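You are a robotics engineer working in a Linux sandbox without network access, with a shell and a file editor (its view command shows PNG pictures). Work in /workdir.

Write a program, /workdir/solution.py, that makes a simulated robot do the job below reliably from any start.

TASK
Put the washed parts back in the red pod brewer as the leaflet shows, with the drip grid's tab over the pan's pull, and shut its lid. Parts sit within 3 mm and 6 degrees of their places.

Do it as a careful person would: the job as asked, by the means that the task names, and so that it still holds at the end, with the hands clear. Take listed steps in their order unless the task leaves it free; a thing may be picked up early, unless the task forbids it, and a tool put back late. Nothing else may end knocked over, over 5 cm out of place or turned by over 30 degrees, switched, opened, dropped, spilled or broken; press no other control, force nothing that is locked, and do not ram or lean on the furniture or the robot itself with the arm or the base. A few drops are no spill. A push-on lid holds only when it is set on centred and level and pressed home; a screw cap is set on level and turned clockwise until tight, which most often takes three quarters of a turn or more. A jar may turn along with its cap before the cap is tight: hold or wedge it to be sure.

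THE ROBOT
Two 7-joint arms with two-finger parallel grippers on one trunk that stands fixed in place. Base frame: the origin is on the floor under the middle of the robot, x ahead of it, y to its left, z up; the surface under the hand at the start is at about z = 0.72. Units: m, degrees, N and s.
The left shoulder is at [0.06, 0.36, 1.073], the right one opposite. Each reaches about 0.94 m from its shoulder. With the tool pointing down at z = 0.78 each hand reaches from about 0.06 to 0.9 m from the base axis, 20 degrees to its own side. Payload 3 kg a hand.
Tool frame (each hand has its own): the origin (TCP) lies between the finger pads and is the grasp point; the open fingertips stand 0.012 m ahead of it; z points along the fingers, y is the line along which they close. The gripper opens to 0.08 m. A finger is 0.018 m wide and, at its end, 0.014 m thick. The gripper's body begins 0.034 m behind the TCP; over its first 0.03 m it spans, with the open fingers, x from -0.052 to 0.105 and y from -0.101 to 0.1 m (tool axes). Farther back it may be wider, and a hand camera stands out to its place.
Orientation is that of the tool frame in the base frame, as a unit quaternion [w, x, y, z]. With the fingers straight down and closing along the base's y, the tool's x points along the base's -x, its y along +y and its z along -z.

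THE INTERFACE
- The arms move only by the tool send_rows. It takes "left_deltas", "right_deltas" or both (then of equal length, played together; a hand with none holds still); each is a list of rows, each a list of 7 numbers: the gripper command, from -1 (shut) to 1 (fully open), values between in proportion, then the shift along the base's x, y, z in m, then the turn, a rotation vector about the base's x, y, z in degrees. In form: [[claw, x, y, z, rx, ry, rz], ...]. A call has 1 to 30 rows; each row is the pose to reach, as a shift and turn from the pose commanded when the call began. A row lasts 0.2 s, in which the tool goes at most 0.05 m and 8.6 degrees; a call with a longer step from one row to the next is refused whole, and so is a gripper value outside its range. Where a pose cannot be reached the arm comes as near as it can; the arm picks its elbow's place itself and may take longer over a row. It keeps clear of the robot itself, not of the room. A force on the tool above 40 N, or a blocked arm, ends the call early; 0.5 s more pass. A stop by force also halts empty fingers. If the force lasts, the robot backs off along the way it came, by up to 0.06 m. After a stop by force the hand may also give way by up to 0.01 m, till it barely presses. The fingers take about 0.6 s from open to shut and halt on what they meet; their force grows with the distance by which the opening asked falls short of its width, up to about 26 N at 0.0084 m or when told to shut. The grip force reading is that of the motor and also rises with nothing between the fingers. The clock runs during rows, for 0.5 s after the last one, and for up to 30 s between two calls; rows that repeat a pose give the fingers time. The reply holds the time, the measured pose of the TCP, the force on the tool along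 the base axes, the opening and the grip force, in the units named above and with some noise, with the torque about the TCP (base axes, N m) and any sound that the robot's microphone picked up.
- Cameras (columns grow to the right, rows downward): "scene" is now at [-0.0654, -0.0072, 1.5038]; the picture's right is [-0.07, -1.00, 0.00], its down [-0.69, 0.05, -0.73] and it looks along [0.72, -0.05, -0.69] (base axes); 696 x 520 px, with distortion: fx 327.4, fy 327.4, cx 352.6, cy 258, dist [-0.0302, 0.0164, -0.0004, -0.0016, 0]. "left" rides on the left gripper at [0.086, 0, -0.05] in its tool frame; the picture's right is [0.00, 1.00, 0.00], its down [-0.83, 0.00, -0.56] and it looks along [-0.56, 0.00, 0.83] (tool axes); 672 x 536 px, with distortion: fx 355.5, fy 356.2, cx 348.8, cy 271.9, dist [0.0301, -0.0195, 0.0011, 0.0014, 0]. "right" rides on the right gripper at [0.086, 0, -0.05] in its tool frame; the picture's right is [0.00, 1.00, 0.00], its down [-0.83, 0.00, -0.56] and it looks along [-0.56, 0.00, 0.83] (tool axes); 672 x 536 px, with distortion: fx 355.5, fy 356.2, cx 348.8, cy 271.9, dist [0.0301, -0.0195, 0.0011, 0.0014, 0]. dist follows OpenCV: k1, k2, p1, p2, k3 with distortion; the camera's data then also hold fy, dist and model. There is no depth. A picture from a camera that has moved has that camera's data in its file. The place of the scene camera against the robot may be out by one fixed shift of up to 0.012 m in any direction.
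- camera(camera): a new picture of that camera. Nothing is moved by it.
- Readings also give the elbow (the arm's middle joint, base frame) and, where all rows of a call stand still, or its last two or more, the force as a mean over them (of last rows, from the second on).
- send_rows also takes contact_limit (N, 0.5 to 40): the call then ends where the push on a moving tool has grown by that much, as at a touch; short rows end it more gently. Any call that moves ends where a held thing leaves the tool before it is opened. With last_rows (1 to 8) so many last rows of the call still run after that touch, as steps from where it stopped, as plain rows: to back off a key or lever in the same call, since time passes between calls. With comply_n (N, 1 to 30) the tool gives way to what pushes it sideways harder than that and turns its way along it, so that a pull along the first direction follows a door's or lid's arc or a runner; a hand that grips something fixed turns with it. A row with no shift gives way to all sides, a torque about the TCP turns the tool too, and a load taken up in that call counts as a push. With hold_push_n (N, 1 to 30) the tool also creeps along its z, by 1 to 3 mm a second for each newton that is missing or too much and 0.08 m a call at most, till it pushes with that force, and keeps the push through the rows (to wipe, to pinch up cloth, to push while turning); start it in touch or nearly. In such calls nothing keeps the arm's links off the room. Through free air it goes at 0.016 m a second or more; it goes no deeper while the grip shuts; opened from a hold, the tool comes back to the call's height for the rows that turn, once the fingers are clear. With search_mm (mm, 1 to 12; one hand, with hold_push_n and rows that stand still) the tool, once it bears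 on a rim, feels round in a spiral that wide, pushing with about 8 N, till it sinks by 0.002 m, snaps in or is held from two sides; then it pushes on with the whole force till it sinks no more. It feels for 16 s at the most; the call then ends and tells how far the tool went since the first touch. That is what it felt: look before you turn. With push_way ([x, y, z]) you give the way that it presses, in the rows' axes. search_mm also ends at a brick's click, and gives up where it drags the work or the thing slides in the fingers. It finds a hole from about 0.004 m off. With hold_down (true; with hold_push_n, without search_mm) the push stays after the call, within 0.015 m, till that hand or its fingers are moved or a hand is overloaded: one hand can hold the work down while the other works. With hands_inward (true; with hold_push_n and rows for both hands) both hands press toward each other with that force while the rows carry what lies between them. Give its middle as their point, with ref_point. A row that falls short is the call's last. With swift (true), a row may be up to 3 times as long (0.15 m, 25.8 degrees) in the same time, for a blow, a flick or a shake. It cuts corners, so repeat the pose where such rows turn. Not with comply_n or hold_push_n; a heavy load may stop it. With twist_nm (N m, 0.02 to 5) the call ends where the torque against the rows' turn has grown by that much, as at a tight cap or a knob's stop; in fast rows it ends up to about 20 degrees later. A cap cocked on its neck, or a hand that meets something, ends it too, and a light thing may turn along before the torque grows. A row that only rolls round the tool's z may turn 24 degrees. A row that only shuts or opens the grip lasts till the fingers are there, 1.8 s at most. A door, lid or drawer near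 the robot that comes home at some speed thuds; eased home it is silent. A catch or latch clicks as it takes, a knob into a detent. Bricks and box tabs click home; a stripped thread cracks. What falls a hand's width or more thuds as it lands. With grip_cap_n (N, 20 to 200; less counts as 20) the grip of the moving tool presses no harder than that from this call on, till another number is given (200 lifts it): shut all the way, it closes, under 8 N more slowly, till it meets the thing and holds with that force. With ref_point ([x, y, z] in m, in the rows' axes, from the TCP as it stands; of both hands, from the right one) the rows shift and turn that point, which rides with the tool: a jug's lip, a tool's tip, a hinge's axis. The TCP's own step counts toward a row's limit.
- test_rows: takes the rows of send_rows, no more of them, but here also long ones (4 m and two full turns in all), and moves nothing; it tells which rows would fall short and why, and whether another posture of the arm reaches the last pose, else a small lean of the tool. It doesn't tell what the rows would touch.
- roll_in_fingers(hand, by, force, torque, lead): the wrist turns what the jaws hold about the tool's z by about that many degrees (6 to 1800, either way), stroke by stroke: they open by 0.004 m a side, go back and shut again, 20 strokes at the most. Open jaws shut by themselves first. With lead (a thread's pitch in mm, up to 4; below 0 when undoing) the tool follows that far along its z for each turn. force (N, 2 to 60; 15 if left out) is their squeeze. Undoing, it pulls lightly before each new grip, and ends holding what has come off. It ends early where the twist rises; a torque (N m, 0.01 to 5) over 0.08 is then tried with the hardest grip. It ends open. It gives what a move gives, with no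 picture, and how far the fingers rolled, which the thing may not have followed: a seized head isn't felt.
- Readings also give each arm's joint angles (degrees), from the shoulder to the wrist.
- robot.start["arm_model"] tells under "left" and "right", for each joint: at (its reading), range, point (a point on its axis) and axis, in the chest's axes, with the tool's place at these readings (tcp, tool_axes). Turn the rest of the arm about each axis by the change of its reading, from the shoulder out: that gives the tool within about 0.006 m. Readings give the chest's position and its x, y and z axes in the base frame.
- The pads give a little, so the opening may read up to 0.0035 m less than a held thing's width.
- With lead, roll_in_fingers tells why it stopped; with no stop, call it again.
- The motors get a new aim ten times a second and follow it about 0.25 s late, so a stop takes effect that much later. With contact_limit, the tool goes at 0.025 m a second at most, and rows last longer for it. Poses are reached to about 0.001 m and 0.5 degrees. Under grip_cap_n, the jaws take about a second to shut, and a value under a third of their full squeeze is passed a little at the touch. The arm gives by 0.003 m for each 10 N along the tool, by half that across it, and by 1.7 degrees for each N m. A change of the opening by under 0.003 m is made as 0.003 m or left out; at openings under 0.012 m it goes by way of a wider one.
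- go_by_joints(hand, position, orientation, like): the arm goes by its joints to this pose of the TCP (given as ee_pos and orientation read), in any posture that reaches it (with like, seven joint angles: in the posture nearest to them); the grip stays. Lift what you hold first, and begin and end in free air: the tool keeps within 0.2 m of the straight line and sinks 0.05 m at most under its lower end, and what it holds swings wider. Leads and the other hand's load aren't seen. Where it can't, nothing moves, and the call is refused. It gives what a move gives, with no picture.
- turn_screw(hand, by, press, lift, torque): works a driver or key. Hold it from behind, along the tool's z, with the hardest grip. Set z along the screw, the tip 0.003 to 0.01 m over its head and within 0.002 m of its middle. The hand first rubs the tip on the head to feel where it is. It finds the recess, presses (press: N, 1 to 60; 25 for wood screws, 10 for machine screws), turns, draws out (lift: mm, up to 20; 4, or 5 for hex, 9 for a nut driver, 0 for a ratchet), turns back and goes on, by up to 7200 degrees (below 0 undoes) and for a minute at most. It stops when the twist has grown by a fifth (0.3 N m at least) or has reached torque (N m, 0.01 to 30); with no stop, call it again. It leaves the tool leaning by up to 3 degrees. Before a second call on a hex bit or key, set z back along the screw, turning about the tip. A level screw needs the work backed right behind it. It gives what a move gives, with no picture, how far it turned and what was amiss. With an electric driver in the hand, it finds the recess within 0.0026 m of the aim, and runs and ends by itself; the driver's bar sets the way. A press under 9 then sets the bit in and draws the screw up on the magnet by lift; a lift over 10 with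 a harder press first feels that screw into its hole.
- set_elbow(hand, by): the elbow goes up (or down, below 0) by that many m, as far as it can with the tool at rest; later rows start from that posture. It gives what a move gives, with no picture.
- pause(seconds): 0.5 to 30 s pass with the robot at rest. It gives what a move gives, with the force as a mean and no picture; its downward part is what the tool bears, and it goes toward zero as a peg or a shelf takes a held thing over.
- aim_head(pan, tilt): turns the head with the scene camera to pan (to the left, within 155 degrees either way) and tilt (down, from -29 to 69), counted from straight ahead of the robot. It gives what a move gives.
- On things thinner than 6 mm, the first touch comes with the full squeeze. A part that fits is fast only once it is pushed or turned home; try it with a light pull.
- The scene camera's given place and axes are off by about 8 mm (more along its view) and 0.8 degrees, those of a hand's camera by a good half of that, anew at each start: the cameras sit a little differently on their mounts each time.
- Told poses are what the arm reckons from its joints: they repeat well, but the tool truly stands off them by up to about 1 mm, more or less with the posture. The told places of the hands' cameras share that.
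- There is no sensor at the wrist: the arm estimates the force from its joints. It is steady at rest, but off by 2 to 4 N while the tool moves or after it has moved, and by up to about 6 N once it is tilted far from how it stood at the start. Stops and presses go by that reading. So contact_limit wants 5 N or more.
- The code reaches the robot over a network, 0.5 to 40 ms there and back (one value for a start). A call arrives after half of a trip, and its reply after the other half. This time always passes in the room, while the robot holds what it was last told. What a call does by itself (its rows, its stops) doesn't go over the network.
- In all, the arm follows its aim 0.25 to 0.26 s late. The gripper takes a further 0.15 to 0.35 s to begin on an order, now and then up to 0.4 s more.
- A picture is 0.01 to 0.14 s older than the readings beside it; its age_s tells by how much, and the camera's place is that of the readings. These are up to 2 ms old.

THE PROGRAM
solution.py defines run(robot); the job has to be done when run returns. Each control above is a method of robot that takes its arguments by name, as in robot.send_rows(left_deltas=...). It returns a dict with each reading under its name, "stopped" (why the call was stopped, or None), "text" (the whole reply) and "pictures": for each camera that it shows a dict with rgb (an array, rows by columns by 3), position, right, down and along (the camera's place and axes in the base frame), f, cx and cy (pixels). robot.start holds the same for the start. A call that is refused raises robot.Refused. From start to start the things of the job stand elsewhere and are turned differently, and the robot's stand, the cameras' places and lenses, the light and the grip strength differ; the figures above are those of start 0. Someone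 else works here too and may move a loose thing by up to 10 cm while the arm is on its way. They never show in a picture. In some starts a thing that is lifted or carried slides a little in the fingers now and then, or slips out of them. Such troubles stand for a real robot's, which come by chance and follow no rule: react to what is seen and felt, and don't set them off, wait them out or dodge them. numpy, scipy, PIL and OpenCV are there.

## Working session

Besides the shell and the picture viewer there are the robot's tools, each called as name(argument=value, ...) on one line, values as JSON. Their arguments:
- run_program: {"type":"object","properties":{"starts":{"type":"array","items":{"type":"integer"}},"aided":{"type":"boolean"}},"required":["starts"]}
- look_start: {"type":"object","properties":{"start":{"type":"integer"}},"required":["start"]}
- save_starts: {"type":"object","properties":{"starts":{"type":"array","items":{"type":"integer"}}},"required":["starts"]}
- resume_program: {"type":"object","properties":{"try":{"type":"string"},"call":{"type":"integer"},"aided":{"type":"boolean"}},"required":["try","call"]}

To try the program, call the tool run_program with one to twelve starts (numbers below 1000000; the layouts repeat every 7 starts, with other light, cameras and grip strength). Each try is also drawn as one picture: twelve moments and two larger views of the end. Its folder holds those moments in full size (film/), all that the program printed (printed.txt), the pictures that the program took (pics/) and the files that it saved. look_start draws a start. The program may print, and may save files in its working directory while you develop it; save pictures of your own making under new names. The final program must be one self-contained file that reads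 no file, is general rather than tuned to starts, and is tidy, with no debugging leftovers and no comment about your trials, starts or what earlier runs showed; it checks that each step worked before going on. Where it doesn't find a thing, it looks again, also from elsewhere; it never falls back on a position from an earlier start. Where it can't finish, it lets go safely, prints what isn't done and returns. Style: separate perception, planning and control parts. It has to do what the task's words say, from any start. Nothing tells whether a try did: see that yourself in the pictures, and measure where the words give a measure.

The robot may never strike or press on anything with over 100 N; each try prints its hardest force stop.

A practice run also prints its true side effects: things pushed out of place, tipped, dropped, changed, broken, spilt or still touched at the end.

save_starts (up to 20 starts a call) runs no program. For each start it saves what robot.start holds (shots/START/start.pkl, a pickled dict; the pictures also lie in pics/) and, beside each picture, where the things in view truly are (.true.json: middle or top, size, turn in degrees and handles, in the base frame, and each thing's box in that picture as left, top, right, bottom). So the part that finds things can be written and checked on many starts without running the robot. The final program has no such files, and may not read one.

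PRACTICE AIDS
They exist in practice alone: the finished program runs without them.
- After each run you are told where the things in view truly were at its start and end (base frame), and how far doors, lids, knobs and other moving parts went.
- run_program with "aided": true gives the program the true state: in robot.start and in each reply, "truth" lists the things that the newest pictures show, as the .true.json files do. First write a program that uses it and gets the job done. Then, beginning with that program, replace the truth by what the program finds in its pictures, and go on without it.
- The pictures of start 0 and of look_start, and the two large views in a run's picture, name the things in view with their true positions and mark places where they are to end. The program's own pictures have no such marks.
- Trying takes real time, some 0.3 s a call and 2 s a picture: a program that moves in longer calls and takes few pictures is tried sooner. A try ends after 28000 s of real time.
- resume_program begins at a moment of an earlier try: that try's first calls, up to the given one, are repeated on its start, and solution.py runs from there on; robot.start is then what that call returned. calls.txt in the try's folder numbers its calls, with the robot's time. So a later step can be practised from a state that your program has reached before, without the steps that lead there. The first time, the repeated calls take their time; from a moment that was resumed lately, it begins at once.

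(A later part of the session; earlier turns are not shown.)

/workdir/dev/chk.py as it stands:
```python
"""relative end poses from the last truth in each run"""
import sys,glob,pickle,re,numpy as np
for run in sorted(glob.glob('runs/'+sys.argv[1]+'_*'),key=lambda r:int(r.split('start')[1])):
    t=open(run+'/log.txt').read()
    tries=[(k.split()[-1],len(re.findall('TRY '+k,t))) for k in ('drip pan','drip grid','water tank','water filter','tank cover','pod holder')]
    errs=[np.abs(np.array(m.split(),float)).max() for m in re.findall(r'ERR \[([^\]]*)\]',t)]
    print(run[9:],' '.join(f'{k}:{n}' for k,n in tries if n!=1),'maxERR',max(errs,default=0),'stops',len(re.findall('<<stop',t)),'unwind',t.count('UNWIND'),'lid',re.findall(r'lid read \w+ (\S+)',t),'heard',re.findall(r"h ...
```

run_program(starts=[62,29,65,66,67,68,69,70,71,72,73,74], aided=true)

```text
start 62: the program ran to its end; ended at 436 s after 217 calls; force stops 0; side effects: none; picture: runs/032_start62/film.png
truly, at the start (base frame, m): red pod brewer middle [0.684, -0.066, 0.833], turned -71.0 degrees; pod holder middle [0.701, 0.114, 0.752], turned -90.0 degrees; slim water tank middle [0.728, -0.404, 0.8], turned -83.0 degrees; water filter middle [0.724, -0.275, 0.793], turned -65.0 degrees; tank cover middle [0.843, -0.29, 0.733], turned -10.0 degrees; black drip pan middle [0.632, 0.22, 0.733], turned -85.0 degrees; drip grid middle [0.826, 0.32, 0.73], turned -94.0 degrees; red pod brewer lid middle [0.701, -0.022, 0.992], turned to 105.0 degrees (shut 0.0, open 105.0)
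truly, at the end (base frame, m): red pod brewer middle [0.682, -0.065, 0.833], turned -71.0 degrees; slim water tank middle [0.74, -0.106, 0.812], turned -71.0 degrees; water filter middle [0.74, -0.107, 0.809], turned -3.0 degrees; tank cover middle [0.739, -0.106, 0.898], turned 110.0 degrees; black drip pan middle [0.607, -0.053, 0.745], turned -71.0 degrees; drip grid middle [0.62, -0.048, 0.762], turned -71.0 degrees; red pod brewer lid middle [0.635, -0.043, 0.939], turned to -0.0 degrees (shut 0.0, open 105.0)
truly, parts that move: red pod brewer lid turns from 0 (shut) to 105 (open) degrees: 105 at the start, 0 to 105 on the way, -0 at the end
[280s v44] Setback: the tank cover has been moved.
[432s v59] All parts are in place and the lid is shut.

start 29: the program ran to its end; ended at 420 s after 225 calls; force stops 0; side effects: none; picture: runs/032_start29/film.png
truly, at the start (base frame, m): red pod brewer middle [0.728, -0.026, 0.833], turned -96.0 degrees; pod holder middle [0.601, 0.131, 0.752], turned -106.0 degrees; slim water tank middle [0.862, -0.385, 0.8], turned -93.0 degrees; water filter middle [0.625, -0.242, 0.793], turned -53.0 degrees; tank cover middle [0.739, -0.252, 0.733], turned 19.0 degrees; black drip pan middle [0.672, 0.265, 0.733], turned -47.0 degrees; drip grid middle [0.841, 0.191, 0.73], turned -114.0 degrees; red pod brewer lid middle [0.762, 0.007, 0.992], turned to 105.0 degrees (shut 0.0, open 105.0)
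truly, at the end (base frame, m): red pod brewer middle [0.723, -0.024, 0.833], turned -95.0 degrees; slim water tank middle [0.758, -0.085, 0.812], turned -95.0 degrees; water filter middle [0.758, -0.086, 0.809], turned -14.0 degrees; tank cover middle [0.758, -0.085, 0.898], turned 85.0 degrees; black drip pan middle [0.66, 0.019, 0.745], turned -95.0 degrees; drip grid middle [0.673, 0.019, 0.762], turned -95.0 degrees; red pod brewer lid middle [0.69, 0.016, 0.939], turned to -0.0 degrees (shut 0.0, open 105.0)
truly, parts that move: red pod brewer lid turns from 0 (shut) to 105 (open) degrees: 105 at the start, -0 to 105 on the way, -0 at the end
[415s v60] All parts are in place and the lid is shut.

start 65: the program ran to its end; ended at 447 s after 240 calls; force stops 0; side effects: none; picture: runs/032_start65/film.png
truly, at the start (base frame, m): red pod brewer middle [0.679, -0.072, 0.833], turned -102.0 degrees; pod holder middle [0.588, 0.085, 0.752], turned -95.0 degrees; slim water tank middle [0.896, -0.402, 0.8], turned -109.0 degrees; water filter middle [0.643, -0.306, 0.793], turned -77.0 degrees; tank cover middle [0.759, -0.269, 0.733], turned 14.0 degrees; black drip pan middle [0.739, 0.191, 0.733], turned -99.0 degrees; drip grid middle [0.833, 0.331, 0.73], turned -62.0 degrees; red pod brewer lid middle [0.716, -0.043, 0.992], turned to 105.0 degrees (shut 0.0, open 105.0)
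truly, at the end (base frame, m): red pod brewer middle [0.677, -0.07, 0.833], turned -102.0 degrees; slim water tank middle [0.705, -0.135, 0.812], turned -102.0 degrees; water filter middle [0.705, -0.136, 0.809], turned -44.0 degrees; tank cover middle [0.705, -0.136, 0.898], turned -102.0 degrees; black drip pan middle [0.62, -0.022, 0.745], turned -102.0 degrees; drip grid middle [0.633, -0.025, 0.762], turned -102.0 degrees; red pod brewer lid middle [0.649, -0.028, 0.939], turned to -0.0 degrees (shut 0.0, open 105.0)
truly, parts that move: red pod brewer lid turns from 0 (shut) to 105 (open) degrees: 105 at the start, -0 to 105 on the way, -0 at the end
[441s v63] All parts are in place and the lid is shut.

start 66: the program ran to its end; ended at 555 s after 278 calls; force stops 0; side effects: none; picture: runs/032_start66/film.png
truly, at the start (base frame, m): red pod brewer middle [0.695, -0.084, 0.833], turned -98.0 degrees; pod holder middle [0.621, 0.108, 0.752], turned -101.0 degrees; slim water tank middle [0.725, -0.427, 0.8], turned -71.0 degrees; water filter middle [0.663, -0.326, 0.793], turned -111.0 degrees; tank cover middle [0.839, -0.3, 0.733], turned 5.0 degrees; black drip pan middle [0.764, 0.122, 0.733], turned -104.0 degrees; drip grid middle [0.894, 0.28, 0.73], turned -85.0 degrees; red pod brewer lid middle [0.73, -0.053, 0.992], turned to 105.0 degrees (shut 0.0, open 105.0)
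truly, at the end (base frame, m): red pod brewer middle [0.691, -0.083, 0.833], turned -98.0 degrees; slim water tank middle [0.724, -0.146, 0.812], turned -98.0 degrees; water filter middle [0.724, -0.146, 0.809], turned -74.0 degrees; tank cover middle [0.724, -0.147, 0.898], turned 82.0 degrees; black drip pan middle [0.63, -0.038, 0.745], turned -98.0 degrees; drip grid middle [0.644, -0.04, 0.762], turned -98.0 degrees; red pod brewer lid middle [0.66, -0.042, 0.939], turned to 0.0 degrees (shut 0.0, open 105.0)
truly, parts that move: red pod brewer lid turns from 0 (shut) to 105 (open) degrees: 105 at the start, -0 to 105 on the way, 0 at the end
[262s v42] Setback: the tank cover slipped out of the fingers.
[347s v53] Setback: the pod holder slipped out of the fingers.
[549s v69] All parts are in place and the lid is shut.

start 67: the program ran to its end; ended at 564 s after 290 calls; force stops 0; side effects: none; picture: runs/032_start67/film.png
truly, at the start (base frame, m): red pod brewer middle [0.714, -0.038, 0.833], turned -78.0 degrees; pod holder middle [0.733, 0.121, 0.752], turned -91.0 degrees; slim water tank middle [0.835, -0.437, 0.8], turned -80.0 degrees; water filter middle [0.717, -0.214, 0.793], turned -69.0 degrees; tank cover middle [0.915, -0.229, 0.733], turned -3.0 degrees; black drip pan middle [0.679, 0.223, 0.733], turned -91.0 degrees; drip grid middle [0.84, 0.257, 0.73], turned -65.0 degrees; red pod brewer lid middle [0.736, 0.004, 0.992], turned to 105.0 degrees (shut 0.0, open 105.0)
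truly, at the end (base frame, m): red pod brewer middle [0.711, -0.038, 0.833], turned -78.0 degrees; slim water tank middle [0.763, -0.087, 0.812], turned -78.0 degrees; water filter middle [0.763, -0.087, 0.809], turned -12.0 degrees; tank cover middle [0.762, -0.086, 0.898], turned -78.0 degrees; black drip pan middle [0.639, -0.018, 0.745], turned -78.0 degrees; drip grid middle [0.652, -0.016, 0.762], turned -78.0 degrees; red pod brewer lid middle [0.668, -0.011, 0.939], turned to -0.0 degrees (shut 0.0, open 105.0)
truly, parts that move: red pod brewer lid turns from 0 (shut) to 105 (open) degrees: 105 at the start, -0 to 105 on the way, -0 at the end
[297s v46] Setback: the tank cover slipped out of the fingers.
[378s v56] Setback: the pod holder slipped out of the fingers.
[559s v74] All parts are in place and the lid is shut.

start 68: the program ran to its end; ended at 602 s after 291 calls; force stops 0; side effects: none; picture: runs/032_start68/film.png
truly, at the start (base frame, m): red pod brewer middle [0.704, -0.041, 0.833], turned -74.0 degrees; pod holder middle [0.632, 0.13, 0.752], turned -78.0 degrees; slim water tank middle [0.868, -0.406, 0.8], turned -82.0 degrees; water filter middle [0.666, -0.281, 0.793], turned -121.0 degrees; tank cover middle [0.775, -0.283, 0.733], turned -26.0 degrees; black drip pan middle [0.648, 0.262, 0.733], turned -104.0 degrees; drip grid middle [0.83, 0.17, 0.73], turned -73.0 degrees; red pod brewer lid middle [0.723, 0.002, 0.992], turned to 105.0 degrees (shut 0.0, open 105.0)
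truly, at the end (base frame, m): red pod brewer middle [0.702, -0.04, 0.833], turned -74.0 degrees; slim water tank middle [0.757, -0.084, 0.812], turned -74.0 degrees; water filter middle [0.757, -0.084, 0.809], turned -64.0 degrees; tank cover middle [0.756, -0.084, 0.898], turned 106.0 degrees; black drip pan middle [0.628, -0.023, 0.745], turned -74.0 degrees; drip grid middle [0.641, -0.02, 0.762], turned -74.0 degrees; red pod brewer lid middle [0.656, -0.016, 0.939], turned to -0.0 degrees (shut 0.0, open 105.0)
truly, parts that move: red pod brewer lid turns from 0 (shut) to 105 (open) degrees: 105 at the start, -0 to 105 on the way, -0 at the end
[276s v41] Setback: the water filter slipped out of the fingers.
[408s v54] Setback: the pod holder slipped out of the fingers.
[463s v60] Setback: the pod holder has been moved.
[598s v71] All parts are in place and the lid is shut.

start 69: the program ran to its end; ended at 427 s after 212 calls; force stops 0; side effects: none; picture: runs/032_start69/film.png
truly, at the start (base frame, m): red pod brewer middle [0.684, -0.066, 0.833], turned -71.0 degrees; pod holder middle [0.701, 0.114, 0.752], turned -90.0 degrees; slim water tank middle [0.728, -0.404, 0.8], turned -83.0 degrees; water filter middle [0.724, -0.275, 0.793], turned -65.0 degrees; tank cover middle [0.843, -0.29, 0.733], turned -10.0 degrees; black drip pan middle [0.632, 0.22, 0.733], turned -85.0 degrees; drip grid middle [0.826, 0.32, 0.73], turned -94.0 degrees; red pod brewer lid middle [0.701, -0.022, 0.992], turned to 105.0 degrees (shut 0.0, open 105.0)
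truly, at the end (base frame, m): red pod brewer middle [0.681, -0.065, 0.833], turned -70.0 degrees; slim water tank middle [0.739, -0.106, 0.812], turned -70.0 degrees; water filter middle [0.739, -0.106, 0.809], turned -1.0 degrees; tank cover middle [0.739, -0.106, 0.898], turned 110.0 degrees; black drip pan middle [0.606, -0.053, 0.745], turned -71.0 degrees; drip grid middle [0.619, -0.049, 0.762], turned -71.0 degrees; red pod brewer lid middle [0.635, -0.044, 0.939], turned to -0.0 degrees (shut 0.0, open 105.0)
truly, parts that move: red pod brewer lid turns from 0 (shut) to 105 (open) degrees: 105 at the start, 0 to 105 on the way, -0 at the end
[422s v58] All parts are in place and the lid is shut.

start 70: the program ran to its end; ended at 447 s after 224 calls; force stops 0; side effects: none; picture: runs/032_start70/film.png
truly, at the start (base frame, m): red pod brewer middle [0.713, -0.042, 0.833], turned -75.0 degrees; pod holder middle [0.706, 0.12, 0.752], turned -86.0 degrees; slim water tank middle [0.731, -0.411, 0.8], turned -80.0 degrees; water filter middle [0.627, -0.216, 0.793], turned -94.0 degrees; tank cover middle [0.784, -0.245, 0.733], turned 18.0 degrees; black drip pan middle [0.634, 0.218, 0.733], turned -91.0 degrees; drip grid middle [0.854, 0.172, 0.73], turned -89.0 degrees; red pod brewer lid middle [0.733, 0.0, 0.992], turned to 105.0 degrees (shut 0.0, open 105.0)
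truly, at the end (base frame, m): red pod brewer middle [0.711, -0.041, 0.833], turned -75.0 degrees; slim water tank middle [0.764, -0.087, 0.812], turned -75.0 degrees; water filter middle [0.765, -0.087, 0.809], turned -35.0 degrees; tank cover middle [0.763, -0.088, 0.898], turned 105.0 degrees; black drip pan middle [0.637, -0.023, 0.745], turned -75.0 degrees; drip grid middle [0.65, -0.02, 0.762], turned -75.0 degrees; pod brewer leaflet middle [1.025, 0.346, 0.853], turned -90.0 degrees; red pod brewer lid middle [0.666, -0.016, 0.939], turned to -0.0 degrees (shut 0.0, open 105.0)
truly, parts that move: red pod brewer lid turns from 0 (shut) to 105 (open) degrees: 105 at the start, -0 to 105 on the way, -0 at the end
[141s v21] Setback: the drip grid slipped out of the fingers.
[442s v60] All parts are in place and the lid is shut.

start 71: the program ran to its end; ended at 421 s after 228 calls; force stops 0; side effects: none; picture: runs/032_start71/film.png
truly, at the start (base frame, m): red pod brewer middle [0.728, -0.026, 0.833], turned -96.0 degrees; pod holder middle [0.601, 0.131, 0.752], turned -106.0 degrees; slim water tank middle [0.862, -0.385, 0.8], turned -93.0 degrees; water filter middle [0.625, -0.242, 0.793], turned -53.0 degrees; tank cover middle [0.739, -0.252, 0.733], turned 19.0 degrees; black drip pan middle [0.672, 0.265, 0.733], turned -47.0 degrees; drip grid middle [0.841, 0.191, 0.73], turned -114.0 degrees; red pod brewer lid middle [0.762, 0.007, 0.992], turned to 105.0 degrees (shut 0.0, open 105.0)
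truly, at the end (base frame, m): red pod brewer middle [0.726, -0.025, 0.833], turned -96.0 degrees; slim water tank middle [0.76, -0.087, 0.812], turned -96.0 degrees; water filter middle [0.761, -0.087, 0.809], turned -13.0 degrees; tank cover middle [0.76, -0.087, 0.898], turned 85.0 degrees; black drip pan middle [0.663, 0.017, 0.745], turned -96.0 degrees; drip grid middle [0.677, 0.016, 0.762], turned -96.0 degrees; red pod brewer lid middle [0.693, 0.015, 0.939], turned to -0.0 degrees (shut 0.0, open 105.0)
truly, parts that move: red pod brewer lid turns from 0 (shut) to 105 (open) degrees: 105 at the start, 0 to 105 on the way, -0 at the end
[415s v62] All parts are in place and the lid is shut.

start 72: the program ran to its end; ended at 469 s after 247 calls; force stops 0; side effects: none; picture: runs/032_start72/film.png
truly, at the start (base frame, m): red pod brewer middle [0.679, -0.072, 0.833], turned -102.0 degrees; pod holder middle [0.588, 0.085, 0.752], turned -95.0 degrees; slim water tank middle [0.896, -0.402, 0.8], turned -109.0 degrees; water filter middle [0.643, -0.306, 0.793], turned -77.0 degrees; tank cover middle [0.759, -0.269, 0.733], turned 14.0 degrees; black drip pan middle [0.739, 0.191, 0.733], turned -99.0 degrees; drip grid middle [0.833, 0.331, 0.73], turned -62.0 degrees; red pod brewer lid middle [0.716, -0.043, 0.992], turned to 105.0 degrees (shut 0.0, open 105.0)
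truly, at the end (base frame, m): red pod brewer middle [0.767, -0.04, 0.833], turned -104.0 degrees; slim water tank middle [0.792, -0.106, 0.812], turned -104.0 degrees; water filter middle [0.792, -0.106, 0.809], turned -47.0 degrees; tank cover middle [0.792, -0.106, 0.898], turned 76.0 degrees; black drip pan middle [0.711, 0.01, 0.745], turned -104.0 degrees; drip grid middle [0.724, 0.007, 0.762], turned -104.0 degrees
truly, parts that move: red pod brewer lid turns from 0 (shut) to 105 (open) degrees: 105 at the start, -0 to 105 on the way, -0 at the end
[23s v5] Setback: the pictures of the brewer do not agree.
[464s v66] All parts are in place and the lid is shut.

start 73: the program ran to its end; ended at 462 s after 244 calls; force stops 0; side effects: none; picture: runs/032_start73/film.png
truly, at the start (base frame, m): red pod brewer middle [0.695, -0.084, 0.833], turned -98.0 degrees; pod holder middle [0.621, 0.108, 0.752], turned -101.0 degrees; slim water tank middle [0.725, -0.427, 0.8], turned -71.0 degrees; water filter middle [0.663, -0.326, 0.793], turned -111.0 degrees; tank cover middle [0.839, -0.3, 0.733], turned 5.0 degrees; black drip pan middle [0.764, 0.122, 0.733], turned -104.0 degrees; drip grid middle [0.894, 0.28, 0.73], turned -85.0 degrees; red pod brewer lid middle [0.73, -0.053, 0.992], turned to 105.0 degrees (shut 0.0, open 105.0)
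truly, at the end (base frame, m): red pod brewer middle [0.662, -0.152, 0.833], turned -98.0 degrees; slim water tank middle [0.694, -0.214, 0.812], turned -98.0 degrees; water filter middle [0.695, -0.214, 0.809], turned -74.0 degrees; tank cover middle [0.694, -0.214, 0.898], turned -98.0 degrees; black drip pan middle [0.601, -0.107, 0.745], turned -98.0 degrees; drip grid middle [0.615, -0.109, 0.762], turned -98.0 degrees; red pod brewer lid middle [0.631, -0.111, 0.939], turned to -0.0 degrees (shut 0.0, open 105.0)
truly, parts that move: red pod brewer lid turns from 0 (shut) to 105 (open) degrees: 105 at the start, 0 to 105 on the way, -0 at the end
[25s v5] Setback: the pictures of the brewer do not agree.
[457s v66] All parts are in place and the lid is shut.

start 74: the program ran to its end; ended at 439 s after 225 calls; force stops 0; side effects: none; picture: runs/032_start74/film.png
truly, at the start (base frame, m): red pod brewer middle [0.714, -0.038, 0.833], turned -78.0 degrees; pod holder middle [0.733, 0.121, 0.752], turned -91.0 degrees; slim water tank middle [0.835, -0.437, 0.8], turned -80.0 degrees; water filter middle [0.717, -0.214, 0.793], turned -69.0 degrees; tank cover middle [0.915, -0.229, 0.733], turned -3.0 degrees; black drip pan middle [0.679, 0.223, 0.733], turned -91.0 degrees; drip grid middle [0.84, 0.257, 0.73], turned -65.0 degrees; red pod brewer lid middle [0.736, 0.004, 0.992], turned to 105.0 degrees (shut 0.0, open 105.0)
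truly, at the end (base frame, m): red pod brewer middle [0.711, -0.037, 0.833], turned -78.0 degrees; slim water tank middle [0.763, -0.086, 0.812], turned -78.0 degrees; water filter middle [0.763, -0.086, 0.809], turned -10.0 degrees; tank cover middle [0.762, -0.085, 0.898], turned -78.0 degrees; black drip pan middle [0.638, -0.016, 0.745], turned -78.0 degrees; drip grid middle [0.652, -0.014, 0.762], turned -78.0 degrees; red pod brewer lid middle [0.667, -0.01, 0.939], turned to -0.0 degrees (shut 0.0, open 105.0)
truly, parts that move: red pod brewer lid turns from 0 (shut) to 105 (open) degrees: 105 at the start, -0 to 105 on the way, -0 at the end
[267s v42] Setback: the tank cover slipped out of the fingers.
[286s v46] Setback: the tank cover has been moved.
[434s v61] All parts are in place and the lid is shut.
```

```bash
cd /workdir && python3 dev/chk.py 032 2>&1 | tail -60; ls
```

```text
start29  maxERR 2.3 stops 0 unwind 0 lid ['105.8', '0.1'] heard []
start62  maxERR 2.1 stops 0 unwind 1 lid ['105.4', '0.2'] heard ["heard: thud'"]
start65  maxERR 2.3 stops 0 unwind 0 lid ['105.1', '0.2'] heard ["heard: thud'"]
start66  maxERR 1.6 stops 2 unwind 0 lid ['105.3', '-0.0'] heard ["heard: thud'"]
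start67  maxERR 8.5 stops 2 unwind 1 lid ['105.1', '0.1'] heard []
start68  maxERR 3.3 stops 2 unwind 3 lid ['105.4', '0.2'] heard []
start69  maxERR 4.0 stops 0 unwind 1 lid ['105.4', '0.2'] heard ["heard: thud'"]
start70  maxERR 1.7 stops 1 unwind 1 lid ['105.4', '0.3'] heard []
start71  maxERR 1.9 stops 0 unwind 0 lid ['105.5', '0.2'] heard []
start72  maxERR 2.0 stops 0 unwind 0 lid ['105.3', '-0.1'] heard []
start73  maxERR 2.1 stops 0 unwind 1 lid ['105.3', '0.1'] heard []
start74  maxERR 1.2 stops 1 unwind 1 lid ['105.2', '0.3'] heard ["heard: thud'"]
dev
pics
runs
shots
solution.py
src
src_018
start0
```

```bash
cd /workdir && cat dev/build.sh && cat src/a_geometry.py src/b_shapes.py src/c_parts.py
```

```text
cd /workdir; cat src/[a-y]_*.py > solution.py; [ "$1" = final ] || cat dev/hook.py $1 >> solution.py; python3 -m py_compile solution.py; rm -rf __pycache__
"""Reassembles the red pod brewer: pan, grid, tank, filter, cover, pod holder, then the lid.

Perception fits solid models of the parts to the edges in the hand cameras' pictures, planning
picks grips and collision-free ways, and control moves the arms under force limits. Every part is
measured in the fingers before it goes in, and measured again in its place after it is let go.
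Units are metres, degrees and newtons; a pose is a 4 x 4 matrix.
"""
import copy
import itertools
from functools import partial

import cv2
import numpy as np
from scipy.spatial.transform import Rotation


class Trouble(Exception):
    """Something did not go as planned, and the scene may have changed."""


class Moved(Trouble):
    """A loose part is not where it was taken to be."""


class Hopeless(Exception):
    """The job cannot be finished."""


# ======================================================================================
# Geometry
# ======================================================================================

UP = np.array([0.0, 0.0, 1.0])


def pose(position=(0, 0, 0), rotation=None):
    result = np.eye(4)
    result[:3, 3] = position
    if rotation is not None:
        result[:3, :3] = rotation
    return result


def shift(x=0.0, y=0.0, z=0.0):
    return pose((x, y, z))


def turn(axis, degrees):
    return pose(rotation=Rotation.from_euler(axis, degrees, degrees=True).as_matrix())


def flat(x, y, z, yaw):
    return shift(x, y, z) @ turn("z", yaw)


def inverse(frame):
    back = frame[:3, :3].T
    return pose(-back @ frame[:3, 3], back)


def apply(frame, points):
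    return np.asarray(points) @ frame[:3, :3].T + frame[:3, 3]


def from_twist(vector):
    """The pose for a shift and a rotation vector (radians)."""
    return pose(vector[:3], Rotation.from_rotvec(vector[3:]).as_matrix())


def to_twist(frame):
    return np.r_[frame[:3, 3], Rotation.from_matrix(frame[:3, :3]).as_rotvec()]


def rigid(frame):
    """The pose without the skew that rounding leaves in long chains of products."""
    return from_twist(to_twist(frame))


def yaw_of(frame):
    return float(np.degrees(np.arctan2(frame[1, 0], frame[0, 0])))


def tilt_of(frame):
    return float(np.degrees(np.arccos(np.clip(frame[2, 2], -1, 1))))


def is_fallen(frame):
    return tilt_of(frame) > 45


def is_lying(frame):
    return 45 < tilt_of(frame) < 135


def gap_between(a, b):
    """Distance and angle between two poses."""
    twist = to_twist(inverse(a) @ b)
    return float(np.linalg.norm(twist[:3])), float(np.degrees(np.linalg.norm(twist[3:])))


def wrap(angle, period=360.0):
    return (angle + period / 2) % period - period / 2


def unit(vectors):
    return vectors / np.maximum(np.linalg.norm(vectors, axis=-1, keepdims=True), 1e-12)


def dot(a, b):
    return np.einsum("...i,...i->...", a, b)


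def spread(metres, degrees):
    """Standard deviations of a twist, each given as one number or one for each axis."""
    return np.r_[np.broadcast_to(metres, 3), np.radians(np.broadcast_to(degrees, 3))]


# ======================================================================================
# Perception: models of the things
# ======================================================================================

COLOURS = {
    "table": (0.76, 0.76, 0.73), "black": (0.16, 0.16, 0.16), "red": (0.50, 0.13, 0.12),
    "blue": (0.14, 0.24, 0.56), "steel": (0.55, 0.56, 0.55), "cream": (0.72, 0.71, 0.65),
    "shade": (0.35, 0.35, 0.33), "glass": (0.30, 0.47, 0.54), "pane": (0.47, 0.57, 0.60),
    "robot": (np.nan,) * 3,
}
GLASS_SHEEN = 0.22


class Shape:
    """Boxes and upright cylinders, with sample points along the edges that can be seen.

    An outline sample lies on the axis of a rounded edge between two faces and counts where the
    edge is a silhouette. A mark is a border between two colours on a surface.
    """

    def __init__(self, spacing=0.004):
        self.spacing = spacing
        self.solids = []
        self._parts = []

    def _add(self, point, tangent, first, second, radius=0.0, side=0.0, mark=None):
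        colours = [COLOURS[name] for name in mark] if mark else [0, 0]
        columns = [np.broadcast_to(v, point.shape) for v in (point, tangent, first, second, *colours)]
        self._parts.append(np.column_stack(columns + [np.full((len(point), 2), (radius, side))]))

    def _along(self, start, end):
        start, end = np.asarray(start, float), np.asarray(end, float)
        count = max(1, round(np.linalg.norm(end - start) / self.spacing))
        steps = (np.arange(count) + 0.5) / count
        return start + steps[:, None] * (end - start), unit(end - start)

    def _around(self, radius):
        count = round(2 * np.pi * radius / self.spacing)
        angles = 2 * np.pi * np.arange(count) / count
        radial = np.column_stack([np.cos(angles), np.sin(angles), 0 * angles])
        return radial, np.cross(UP, radial)

    def box_edges(self, x, y, z, bevel, top_bevel=None):
        corners, axes = np.sort([x, y, z]).T, np.eye(3)
        for axis, i, j in itertools.product(range(3), (0, 1), (0, 1)):
            a, b = (axis + 1) % 3, (axis + 2) % 3
            first, second = (2 * i - 1) * axes[a], (2 * j - 1) * axes[b]
            radius = top_bevel if top_bevel is not None and (first + second)[2] > 0 else bevel
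            ends = corners + [[bevel], [-bevel]] * axes[axis]
            ends[:, a], ends[:, b] = corners[i, a], corners[j, b]
            self._add(*self._along(*(ends - radius * (first + second))), first, second, radius)
        return self

    def box(self, x, y, z, colour, bevel=0.0, outline=True):
        self.solids.append((False, *np.sort([x, y, z]).T, colour))
        return self.box_edges(x, y, z, bevel) if outline else self

    def walls(self, x, y, z, thickness, colour, outline=True):
        for sign, wall_x, wall_y in zip((1, -1), x, y):
            self.box((wall_x, wall_x + sign * thickness), y, z, colour, outline=outline)
            self.box(x, (wall_y, wall_y + sign * thickness), z, colour, outline=outline)
        return self

    def cylinder(self, radius, z, colour, bevel=0.0):
        self.solids.append((True, np.array([-radius, -radius, z[0]]), np.array([radius, radius, z[1]]), colour))
        radial, tangent = self._around(radius)
        for sign, height in zip((-1, 1), z):
            centre = (radius - bevel) * radial + (height - sign * bevel) * UP
            self._add(centre, tangent, radial, sign * UP, bevel)
            self._add(*self._along((z[0] + bevel) * UP, (z[1] - bevel) * UP), 0, 0, radius, sign)
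        return self

    def bowl(self, radius, rounding, top, colour):
        """A flat bottom with a widely rounded edge, as a stack of discs that ends at `top`."""
        for angle in np.radians((12, 36, 58, 78)):
            reach, height = radius - rounding * (1 - np.sin(angle)), rounding * (1 - np.cos(angle))
            self.solids.append((True, np.array([-reach, -reach, height]), np.array([reach, reach, top]), colour))
            radial, tangent = self._around(reach)
            self._add(reach * radial + height * UP, tangent, radial, -UP)
        return self

    def line_mark(self, start, end, across, before, beyond, facing=UP):
        """On a face, the colour changes from `before` to `beyond` in the direction `across`."""
        self._add(*self._along(start, end), across, facing, mark=(before, beyond))
        return self

    def ring_mark(self, centre, radius, inside, outside):
        radial, tangent = self._around(radius)
        self._add(centre + radius * radial, tangent, radial, UP, mark=(inside, outside))
        return self

    def band_mark(self, radius, height, below, above):
        radial, tangent = self._around(radius)
        self._add(height * UP + radius * radial, tangent, UP, radial, mark=(below, above))
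        return self

    def done(self):
        table = np.vstack(self._parts) if self._parts else np.zeros((0, 20))
        self.point, self.tangent, self.first, self.second, self.inner, self.outer = np.split(table[:, :18], 6, axis=1)
        self.radius, self.side = table[:, 18], table[:, 19]
        self.is_mark = self.inner.any(axis=1)
        self.is_round, self.low, self.high = (np.array([s[i] for s in self.solids]) for i in range(3))
        self.colours = np.array([COLOURS[s[3]] for s in self.solids])
        self.is_glass = self.solids[0][3] == "glass"
        self.bounds = np.array([self.low.min(axis=0), self.high.max(axis=0)])
        inside = np.abs(self.point[:, 2] - self.bounds[:, 2].mean()) + self.radius < np.ptp(self.bounds[:, 2]) / 2
        hull = ~self.is_mark & ((self.side == 0) | ((self.side > 0) & inside))
        self.balls = self.point[hull], self.radius[hull]
        return self

    def hit(self, eye, rays):
        """Distance along each ray to the first solid that it meets, and that solid's colour."""
        with np.errstate(divide="ignore", invalid="ignore"):
            ends = (np.stack([self.low, self.high]) - eye)[:, None] / rays[None, :, None]
        near, far = ends.min(axis=0).max(axis=2), ends.max(axis=0).min(axis=2)
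        if self.is_round.any():
            a, b = dot(rays[:, :2], rays[:, :2])[:, None] + 1e-12, (rays[:, :2] @ eye[:2])[:, None]
            root = b * b - a * (eye[:2] @ eye[:2] - self.high[:, 0] ** 2)
            half = np.sqrt(np.maximum(root, 0))
            near = np.where(self.is_round, np.maximum(near, (-b - half) / a), near)
            far = np.where(self.is_round, np.minimum(far, (-b + half) / a), far)
        near = np.where((near < far) & (near > 0), near, np.inf)
        return near.min(axis=1), self.colours[near.argmin(axis=1)]

    def distance(self, points):
        """Distance from each point to the nearest solid."""
        beyond = np.abs(points[:, None] - (self.low + self.high) / 2) - (self.high - self.low) / 2
        beyond = np.maximum(beyond, 0)
        across = np.hypot(beyond[..., 0], beyond[..., 1])
        radial = np.maximum(np.hypot(points[:, 0], points[:, 1])[:, None] - self.high[:, 0], 0)
        return np.hypot(np.where(self.is_round, radial, across), beyond[..., 2]).min(axis=1)


def both(half):
    return -half, half


class Body:
    """A shape at a pose in the base frame."""

    def __init__(self, shape, frame):
        self.shape, self.frame = shape, frame

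    def distance(self, points):
        return self.shape.distance(apply(inverse(self.frame), points))

    def lowest(self):
        points, radius = self.shape.balls
        return float(np.min(apply(self.frame, points)[:, 2] - radius, initial=np.inf))


# Each thing's frame has its origin under its middle, x toward the brewer's back, y to its left.

def brewer_shape():
    shape = Shape(0.005)
    shape.box(both(0.1047), both(0.0557), (0, 0.012), "black", 0.0035)                # base
    shape.box((0.0011, 0.1017), both(0.0497), (0.003, 0.1997), "red", 0.0075)         # column
    shape.box((-0.0768, 0.006), both(0.0449), (0.1482, 0.1997), "red")                # head
    shape.box((-0.0729, 0.002), both(0.0403), (0.141, 0.1482), "black")
    shape.ring_mark((-0.0351, 0, 0.1997), 0.0258, "black", "red")                     # well
    for sign in (1, -1):
        shape.box((-0.0926, 0.001), (sign * 0.049, sign * 0.0534), (0.012, 0.0217), "black", 0.001)    # rail
        shape.box((0.0094, 0.0244), (sign * 0.0334, sign * 0.0408), (0.1997, 0.2258), "red", 0.002)    # hinge
    shape.box((-0.0187, 0.0988), (-0.1277, -0.05), (0, 0.012), "black", 0.0035)       # tank seat
    return shape.walls((-0.0152, 0.0952), (-0.1242, -0.0633), (0.012, 0.0252), 0.0022, "black").done()


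def lid_shape():
    """In the hinge's frame, shut."""
    shape = Shape().box((-0.0943, -0.0148), both(0.0451), (-0.001, 0.0052), "black", 0.0025)
    shape.box((-0.0943, -0.091), both(0.0451), (-0.0193, 0.002), "black", 0.001)
    for sign in (1, -1):
        shape.box((-0.0943, -0.0148), (sign * 0.042, sign * 0.0451), (-0.0193, 0.002), "black", 0.001)
    shape.box((-0.016, -0.0036), both(0.032), (-0.001, 0.0052), "black", outline=False)
    return shape.box((-0.1162, -0.0943), both(0.0218), (-0.0021, 0.0045), "steel", 0.002).done()


def pan_shape():
    shape = Shape().walls(both(0.0546), both(0.0472), (0, 0.0254), 0.0023, "black")
    shape.box(both(0.0546), both(0.0472), (0, 0.002), "black", outline=False)
    return shape.box((-0.0796, -0.0526), both(0.0154), (0.0079, 0.0236), "black", 0.003).done()


def grid_shape():
    shape = Shape().box(both(0.0514), both(0.0437), (0, 0.0028), "steel")
    shape.box((-0.0505, -0.0455), both(0.016), (0.0028, 0.0195), "steel", 0.001)
    for y, (sign, x) in itertools.product(np.linspace(-0.035, 0.035, 8), ((-1, -0.040), (1, 0.045))):
        side = y + sign * 0.0017
        shape.line_mark((-0.040, side, 0.0028), (0.045, side, 0.0028), (0, sign, 0), "shade", "steel")
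        shape.line_mark((x, y - 0.0017, 0.0028), (x, y + 0.0017, 0.0028), (sign, 0, 0), "shade", "steel")
    return shape.done()


def tank_shape(with_rim=False):
    x, y, z = both(0.0519), both(0.0268), (0, 0.1602)
    shape = Shape().box_edges(x, y, z, 0.004, 0.0015).walls(x, y, z, 0.003, "glass", outline=False)
    shape.spacing = 0.0015
    for side in y if with_rim else ():
        shape.line_mark((-0.048, side, 0.1597), (0.048, side, 0.1597), UP, "glass", "pane", (0, np.sign(side), 0))
    return shape.box(x, y, (0, 0.004), "glass", outline=False).done()


def filter_shape():
    shape = Shape(0.002).cylinder(0.0161, (0, 0.0113), "cream", 0.0018).cylinder(0.0161, (0.0113, 0.0285), "black")
    shape.cylinder(0.0161, (0.0285, 0.0405), "cream", 0.002).cylinder(0.0115, (0.0365, 0.0462), "cream", 0.0005)
    return shape.cylinder(0.0049, (0.0462, 0.1253), "blue").cylinder(0.010, (0.1253, 0.1461), "blue", 0.0022).done()


def cover_shape():
    shape = Shape().box(both(0.0527), both(0.0278), (0.008, 0.0118), "black", 0.0015)
    shape.box(both(0.048), both(0.022), (0, 0.010), "black", 0.002)
    return shape.box(both(0.0237), both(0.0055), (0.009, 0.027), "black", 0.002).done()


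def holder_shape():
    shape = Shape(0.002).cylinder(0.0254, (0.008, 0.0641), "cream", 0.0006).bowl(0.0245, 0.010, 0.012, "black")
    return shape.band_mark(0.0254, 0.008, "black", "cream").ring_mark((0, 0, 0.0641), 0.0213, "shade", "cream").done()


def tones(colours, table=COLOURS["table"]):
    """How much brighter and how much bluer than the table colours are, as logarithms."""
    relative = np.log(colours + 0.06) - np.log(np.float32(table) + 0.06)
    return relative @ np.float32((0.3, 0.5, 0.2)), relative[..., 2] - relative[..., 0]


# Shades in which one kind of thing stands out; a step of 1 is a clear edge.

def by_darkness(bright, blue):
    return np.clip(bright, -1.4, 0) / 0.5


def by_blackness(bright, blue):
    return np.clip(bright - 2 * np.minimum(blue + 0.2, 0), -1.3, -0.3) / 0.5


def by_greyness(bright, blue):
    return np.clip(bright, -1.0, 0.4) / 0.14


def by_tint(bright, blue):
    return np.clip(blue, 0.02, 0.25) / 0.07


def by_blueness(bright, blue):
    return np.clip(blue, 0.2, 1.0) / 0.4 + np.clip(bright, -1.0, -0.3) / -0.6


class Kind:
    """A kind of thing. It looks the same after a turn of `period` degrees (0: after any turn).

    `falls` are the ways in which it may tip over; `rests` are its poses on a level, upright first.
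    """

    def __init__(self, name, shape, period, shades, falls=()):
        self.name, self.shape, self.period, self.shades = name, shape, period, shades
        self.middle = shape.bounds.mean(axis=0)
        tipped = [turn(*fall) @ shift(*-self.middle) for fall in falls]
        self.rests = [np.eye(4)] + [shift(z=-Body(shape, frame).lowest()) @ frame for frame in tipped]

    def period_at(self, frame):
        """The turn about the vertical after which it looks the same in this pose."""
        return self.period if abs(frame[2, 2]) > 0.9 else 360


BREWER = Kind("brewer", brewer_shape(), 360, [by_darkness])
LID = Kind("lid", lid_shape(), 360, [by_blackness])
PAN = Kind("drip pan", pan_shape(), 360, [by_blackness])
GRID = Kind("drip grid", grid_shape(), 360, [by_greyness])
TANK = Kind("water tank", tank_shape(), 180, [by_tint, by_greyness], [("x", 90), ("y", 90)])
FILTER = Kind("water filter", filter_shape(), 0, [by_blueness, by_greyness], [("y", 93.3)])
COVER = Kind("tank cover", cover_shape(), 180, [by_blackness])
HOLDER = Kind("pod holder", holder_shape(), 0, [by_greyness], [("y", 90), ("y", 36), ("y", 180)])

# From the hand that holds it, the tank's near rim shows clearly as well.
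HELD_TANK = Kind("water tank", tank_shape(with_rim=True), 180, TANK.shades)

HINGE = shift(0.017, 0, 0.219)
LID_OPEN = 105.0
HANDLE, HANDLE_WIDTH = (-0.112, 0, 0.001), 0.044
TABLE_HEIGHT = 0.72
TABLE_AREA = ((0.52, 1.0), (-0.6, 0.52))
BREWER_AREA = ((0.58, 0.86), (-0.2, 0.16))
```

```bash
cd /workdir && cat src/d_vision.py
```

```text
# ======================================================================================
# Perception: pictures and edges
# ======================================================================================

MOUNT = rigid(pose((0.086, 0, -0.05), np.array([[0, 1, 0], [-0.8264, 0, -0.5631], [-0.5631, 0, 0.8264]]).T))
PAD_EDGES = (((0.0015, -0.00547), (0.0085, -0.00562), (0, 0, -1)), ((0.0002, -0.005), (0.0001, -0.001), (0, -1, 0)))


def finger_shape(gap):
    """What the fingers hide from their own camera, and the top and inner edges of their pads."""
    shape = Shape(0.001)
    for sign in (1, -1):
        inner = gap / 2 - 0.002
        shape.box(both(0.012), (sign * inner, sign * (inner + 0.020)), (-0.015, 0.014), "robot", outline=False)
        shape.box(both(0.014), (sign * inner, sign * (inner + 0.034)), (-0.040, -0.004), "robot", outline=False)
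        for start, end, across in PAD_EDGES:
            ends = [(-0.009, sign * (gap / 2 + y), z) for y, z in (start, end)]
            shape.line_mark(*ends, np.multiply(across, (1, sign, 1)), "black", "table", (1, 0, 0))
    return shape.done()


def mount_of(picture, tool):
    """A hand camera's told pose on its tool: it may be set forward or back along its view."""
    ahead = (apply(inverse(tool), picture["position"]) - MOUNT[:3, 3])[2] / MOUNT[2, 2]
    return MOUNT @ shift(z=ahead if abs(ahead) > 0.001 else 0)


class Calibration:
    """A hand camera's told mount, its true pose relative to the told one, and the pixels by which bright bleeds into dark."""

    def __init__(self, mount):
        self.mount, self.error, self.bleed = mount, np.eye(4), 0.3


class View:
    """A picture from a hand camera."""

    def __init__(self, picture, gap, calibration):
        self.rgb = picture["rgb"].astype(np.float32) / 255
        axes = np.column_stack([picture["right"], picture["down"], picture["along"]])
        self.told = pose(picture["position"], Rotation.from_matrix(axes).as_matrix())
        self.tool = self.told @ inverse(calibration.mount)
        self.calibration = calibration
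        self.focal = np.array([picture["f"], picture.get("fy", picture["f"])])
        self.centre = np.array([picture["cx"], picture["cy"]])
        self.lens = np.asarray(picture.get("dist", np.zeros(5)), float)
        self.fingers = Body(finger_shape(gap), self.tool)

    @property
    def camera(self):
        return self.told @ self.calibration.error

    def pixels(self, local):
        """Projects points that are given in the camera's frame."""
        k1, k2, p1, p2, k3 = self.lens
        depth = np.maximum(local[..., 2], 1e-3)
        x, y = np.clip(local[..., 0] / depth, -1.3, 1.3), np.clip(local[..., 1] / depth, -1.3, 1.3)
        r2 = x * x + y * y
        gain = 1 + r2 * (k1 + r2 * (k2 + r2 * k3)) + 2 * (p1 * y + p2 * x)
        return np.stack([x * gain + p2 * r2, y * gain + p1 * r2], axis=-1) * self.focal + self.centre

    def project(self, points):
        return self.pixels(apply(inverse(self.camera), points))

    def shows(self, pixels, margin=6):
        return ((pixels >= margin) & (pixels < np.array(self.rgb.shape[1::-1]) - margin)).all(axis=-1)

    def sample(self, pixels):
        grid = pixels.astype(np.float32)
        return cv2.remap(self.rgb, grid[..., 0], grid[..., 1], cv2.INTER_LINEAR, borderMode=cv2.BORDER_REPLICATE)

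    def table_colour(self):
        points = [(x, y, TABLE_HEIGHT) for x in np.arange(*TABLE_AREA[0], 0.01) for y in np.arange(*TABLE_AREA[1], 0.01)]
        pixels = self.project(np.array(points))
        pixels = pixels[self.shows(pixels)]
        colours = self.sample(pixels[None])[0] if len(pixels) > 20 else self.rgb[::16, ::16].reshape(-1, 3)
        low, high = np.percentile(colours.min(axis=1), (55, 90))
        return np.median(colours[(colours.min(axis=1) >= low) & (colours.min(axis=1) <= high)], axis=0)


def trace(eye, targets, bodies):
    """Depth and colour of what is seen toward each target, and the depth of glass on the way."""
    rays = unit(targets - eye)
    depth, glass = np.full((2, len(rays)), np.inf)
    colour = np.tile(COLOURS["table"], (len(rays), 1))
    for body in bodies:
        reach, tone = body.shape.hit(apply(inverse(body.frame), eye), rays @ body.frame[:3, :3])
        if body.shape.is_glass:
            glass = np.minimum(glass, reach)
        else:
            colour[reach < depth] = tone[reach < depth]
            depth = np.minimum(depth, reach)
    colour[glass < depth] = colour[glass < depth] * COLOURS["glass"] + GLASS_SHEEN
    return depth, colour, glass


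class Edges:
    """The edge samples of a body that a view should show, with the colour step across each."""

    def __init__(self, view, body, others=(), stride=1):
        shape, camera = body.shape, view.camera
        eye = apply(inverse(body.frame), camera[:3, 3])
        index = np.arange(0, len(shape.point), stride)
        point, tangent, first, second = (a[index] for a in (shape.point, shape.tangent, shape.first, shape.second))
        radius, side, is_mark = shape.radius[index, None], shape.side[index], shape.is_mark[index]
        sight = eye - point
        sight_across = sight - dot(sight, tangent)[:, None] * tangent
        lateral = unit(np.cross(tangent, sight_across))
        lateral *= np.where(side != 0, side, np.sign(dot(lateral, first + second * ~is_mark[:, None])))[:, None]
        sine = np.minimum(radius / np.linalg.norm(sight_across, axis=1, keepdims=True), 1)
        normal = sine * unit(sight_across) + np.sqrt(1 - sine ** 2) * lateral
        on_outline = (dot(normal, first) >= 0) & (dot(normal, second) >= 0)
        keep = np.where(is_mark, dot(unit(sight), second) > 0.1, on_outline)
        surface = point + radius * normal
        keep &= view.shows(view.project(apply(body.frame, surface)))
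        corner = np.where(side[:, None] != 0, surface, point + radius * (first + second))
        index, surface, corner, lateral, tangent, is_mark = (
            a[keep] for a in (index, surface, corner, lateral, tangent, is_mark))

        distance = np.linalg.norm(corner - eye, axis=1)
        probes = np.vstack([corner - 0.0004 * lateral, corner + 0.0004 * lateral, corner + 0.0018 * lateral])
        depth, colour, glass = trace(camera[:3, 3], apply(body.frame, probes), [body, view.fingers, *others])
        colour = colour.reshape(3, -1, 3)
        cover = (depth if shape.is_glass else np.minimum(depth, glass)).reshape(3, -1)
        inner, outer = np.where(is_mark[:, None], [shape.inner[index], shape.outer[index]], colour[:2])
        if is_lying(body.frame) and body.lowest() < TABLE_HEIGHT + 0.005:        # it lies in its own shadow
            outer[(outer == COLOURS["table"]).all(axis=1)] *= 0.75
        keep = (cover[:2] > distance - 0.004 - shape.radius[index] / 4).all(axis=0) & ~np.isnan(colour).any(axis=(0, 2))
        keep |= body is view.fingers
        keep &= is_mark | (np.abs(colour[2] - colour[1]).max(axis=1) < 0.1)
        keep &= np.linalg.norm(outer - inner, axis=1) > 0.15

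        self.view = view
        self.inner, self.outer, self.cue = inner[keep], outer[keep], (outer - inner)[keep]
        self.polarity = np.sign(self.cue.sum(axis=1)) * ~is_mark[keep]
        self.points = apply(body.frame, surface[keep])
        self.pixel = view.project(self.points)
        self.along = unit(view.project(self.points + 1e-3 * tangent[keep] @ body.frame[:3, :3].T) - self.pixel)
        outward = view.project(self.points + 1e-3 * lateral[keep] @ body.frame[:3, :3].T) - self.pixel
        self.normal = self.along[:, ::-1] * (1, -1)
        self.normal *= np.sign(dot(self.normal, outward))[:, None]

    def __len__(self):
        return len(self.points)

    def search(self, reach):
        """Finds each edge in the picture, within `reach` pixels of where it is expected."""
        self.offset, self.found = np.zeros(len(self)), np.zeros(len(self), bool)
        if not len(self):
            return self
        steps = np.arange(-reach - 3, reach + 3.01, 0.5)
        line = self.pixel[:, None] + steps[:, None] * self.normal[:, None]
        colours = sum(self.view.sample(line + s * self.along[:, None]) for s in (-2, -1, 0, 1, 2)) / 5
        signal = dot(colours, (self.cue / dot(self.cue, self.cue)[:, None])[:, None])
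        kernel = np.arange(-5, 6) * np.exp(-np.arange(-5, 6) ** 2 / 8)
        slope = cv2.filter2D(signal, -1, kernel[None] / kernel[6:].sum())[:, 5:-5]
        steps = steps[6:-6]
        left, middle, right = slope[:, :-2], slope[:, 1:-1], slope[:, 2:]
        merit = np.where((middle >= left) & (middle > right), np.minimum(middle, 0.6), 0)
        pick = np.arange(len(self)), (merit * np.exp(-(steps / reach) ** 2)).argmax(axis=1)
        bend = np.minimum(left[pick] - 2 * middle[pick] + right[pick], -1e-9)
        self.found = merit[pick] > 0.15
        self.offset = steps[pick[1]] + 0.25 * (left[pick] - right[pick]) / bend
        self.offset += self.view.calibration.bleed * self.polarity
        return self

    def gradient(self):
        """How far each sample moves across its edge, in pixels for each metre of a base-frame shift."""
        camera = self.view.camera
        local = apply(inverse(camera), self.points)
        across = self.normal * self.view.focal / local[:, 2:]
        return np.column_stack([across, -dot(across, local[:, :2]) / local[:, 2]]) @ camera[:3, :3].T
```

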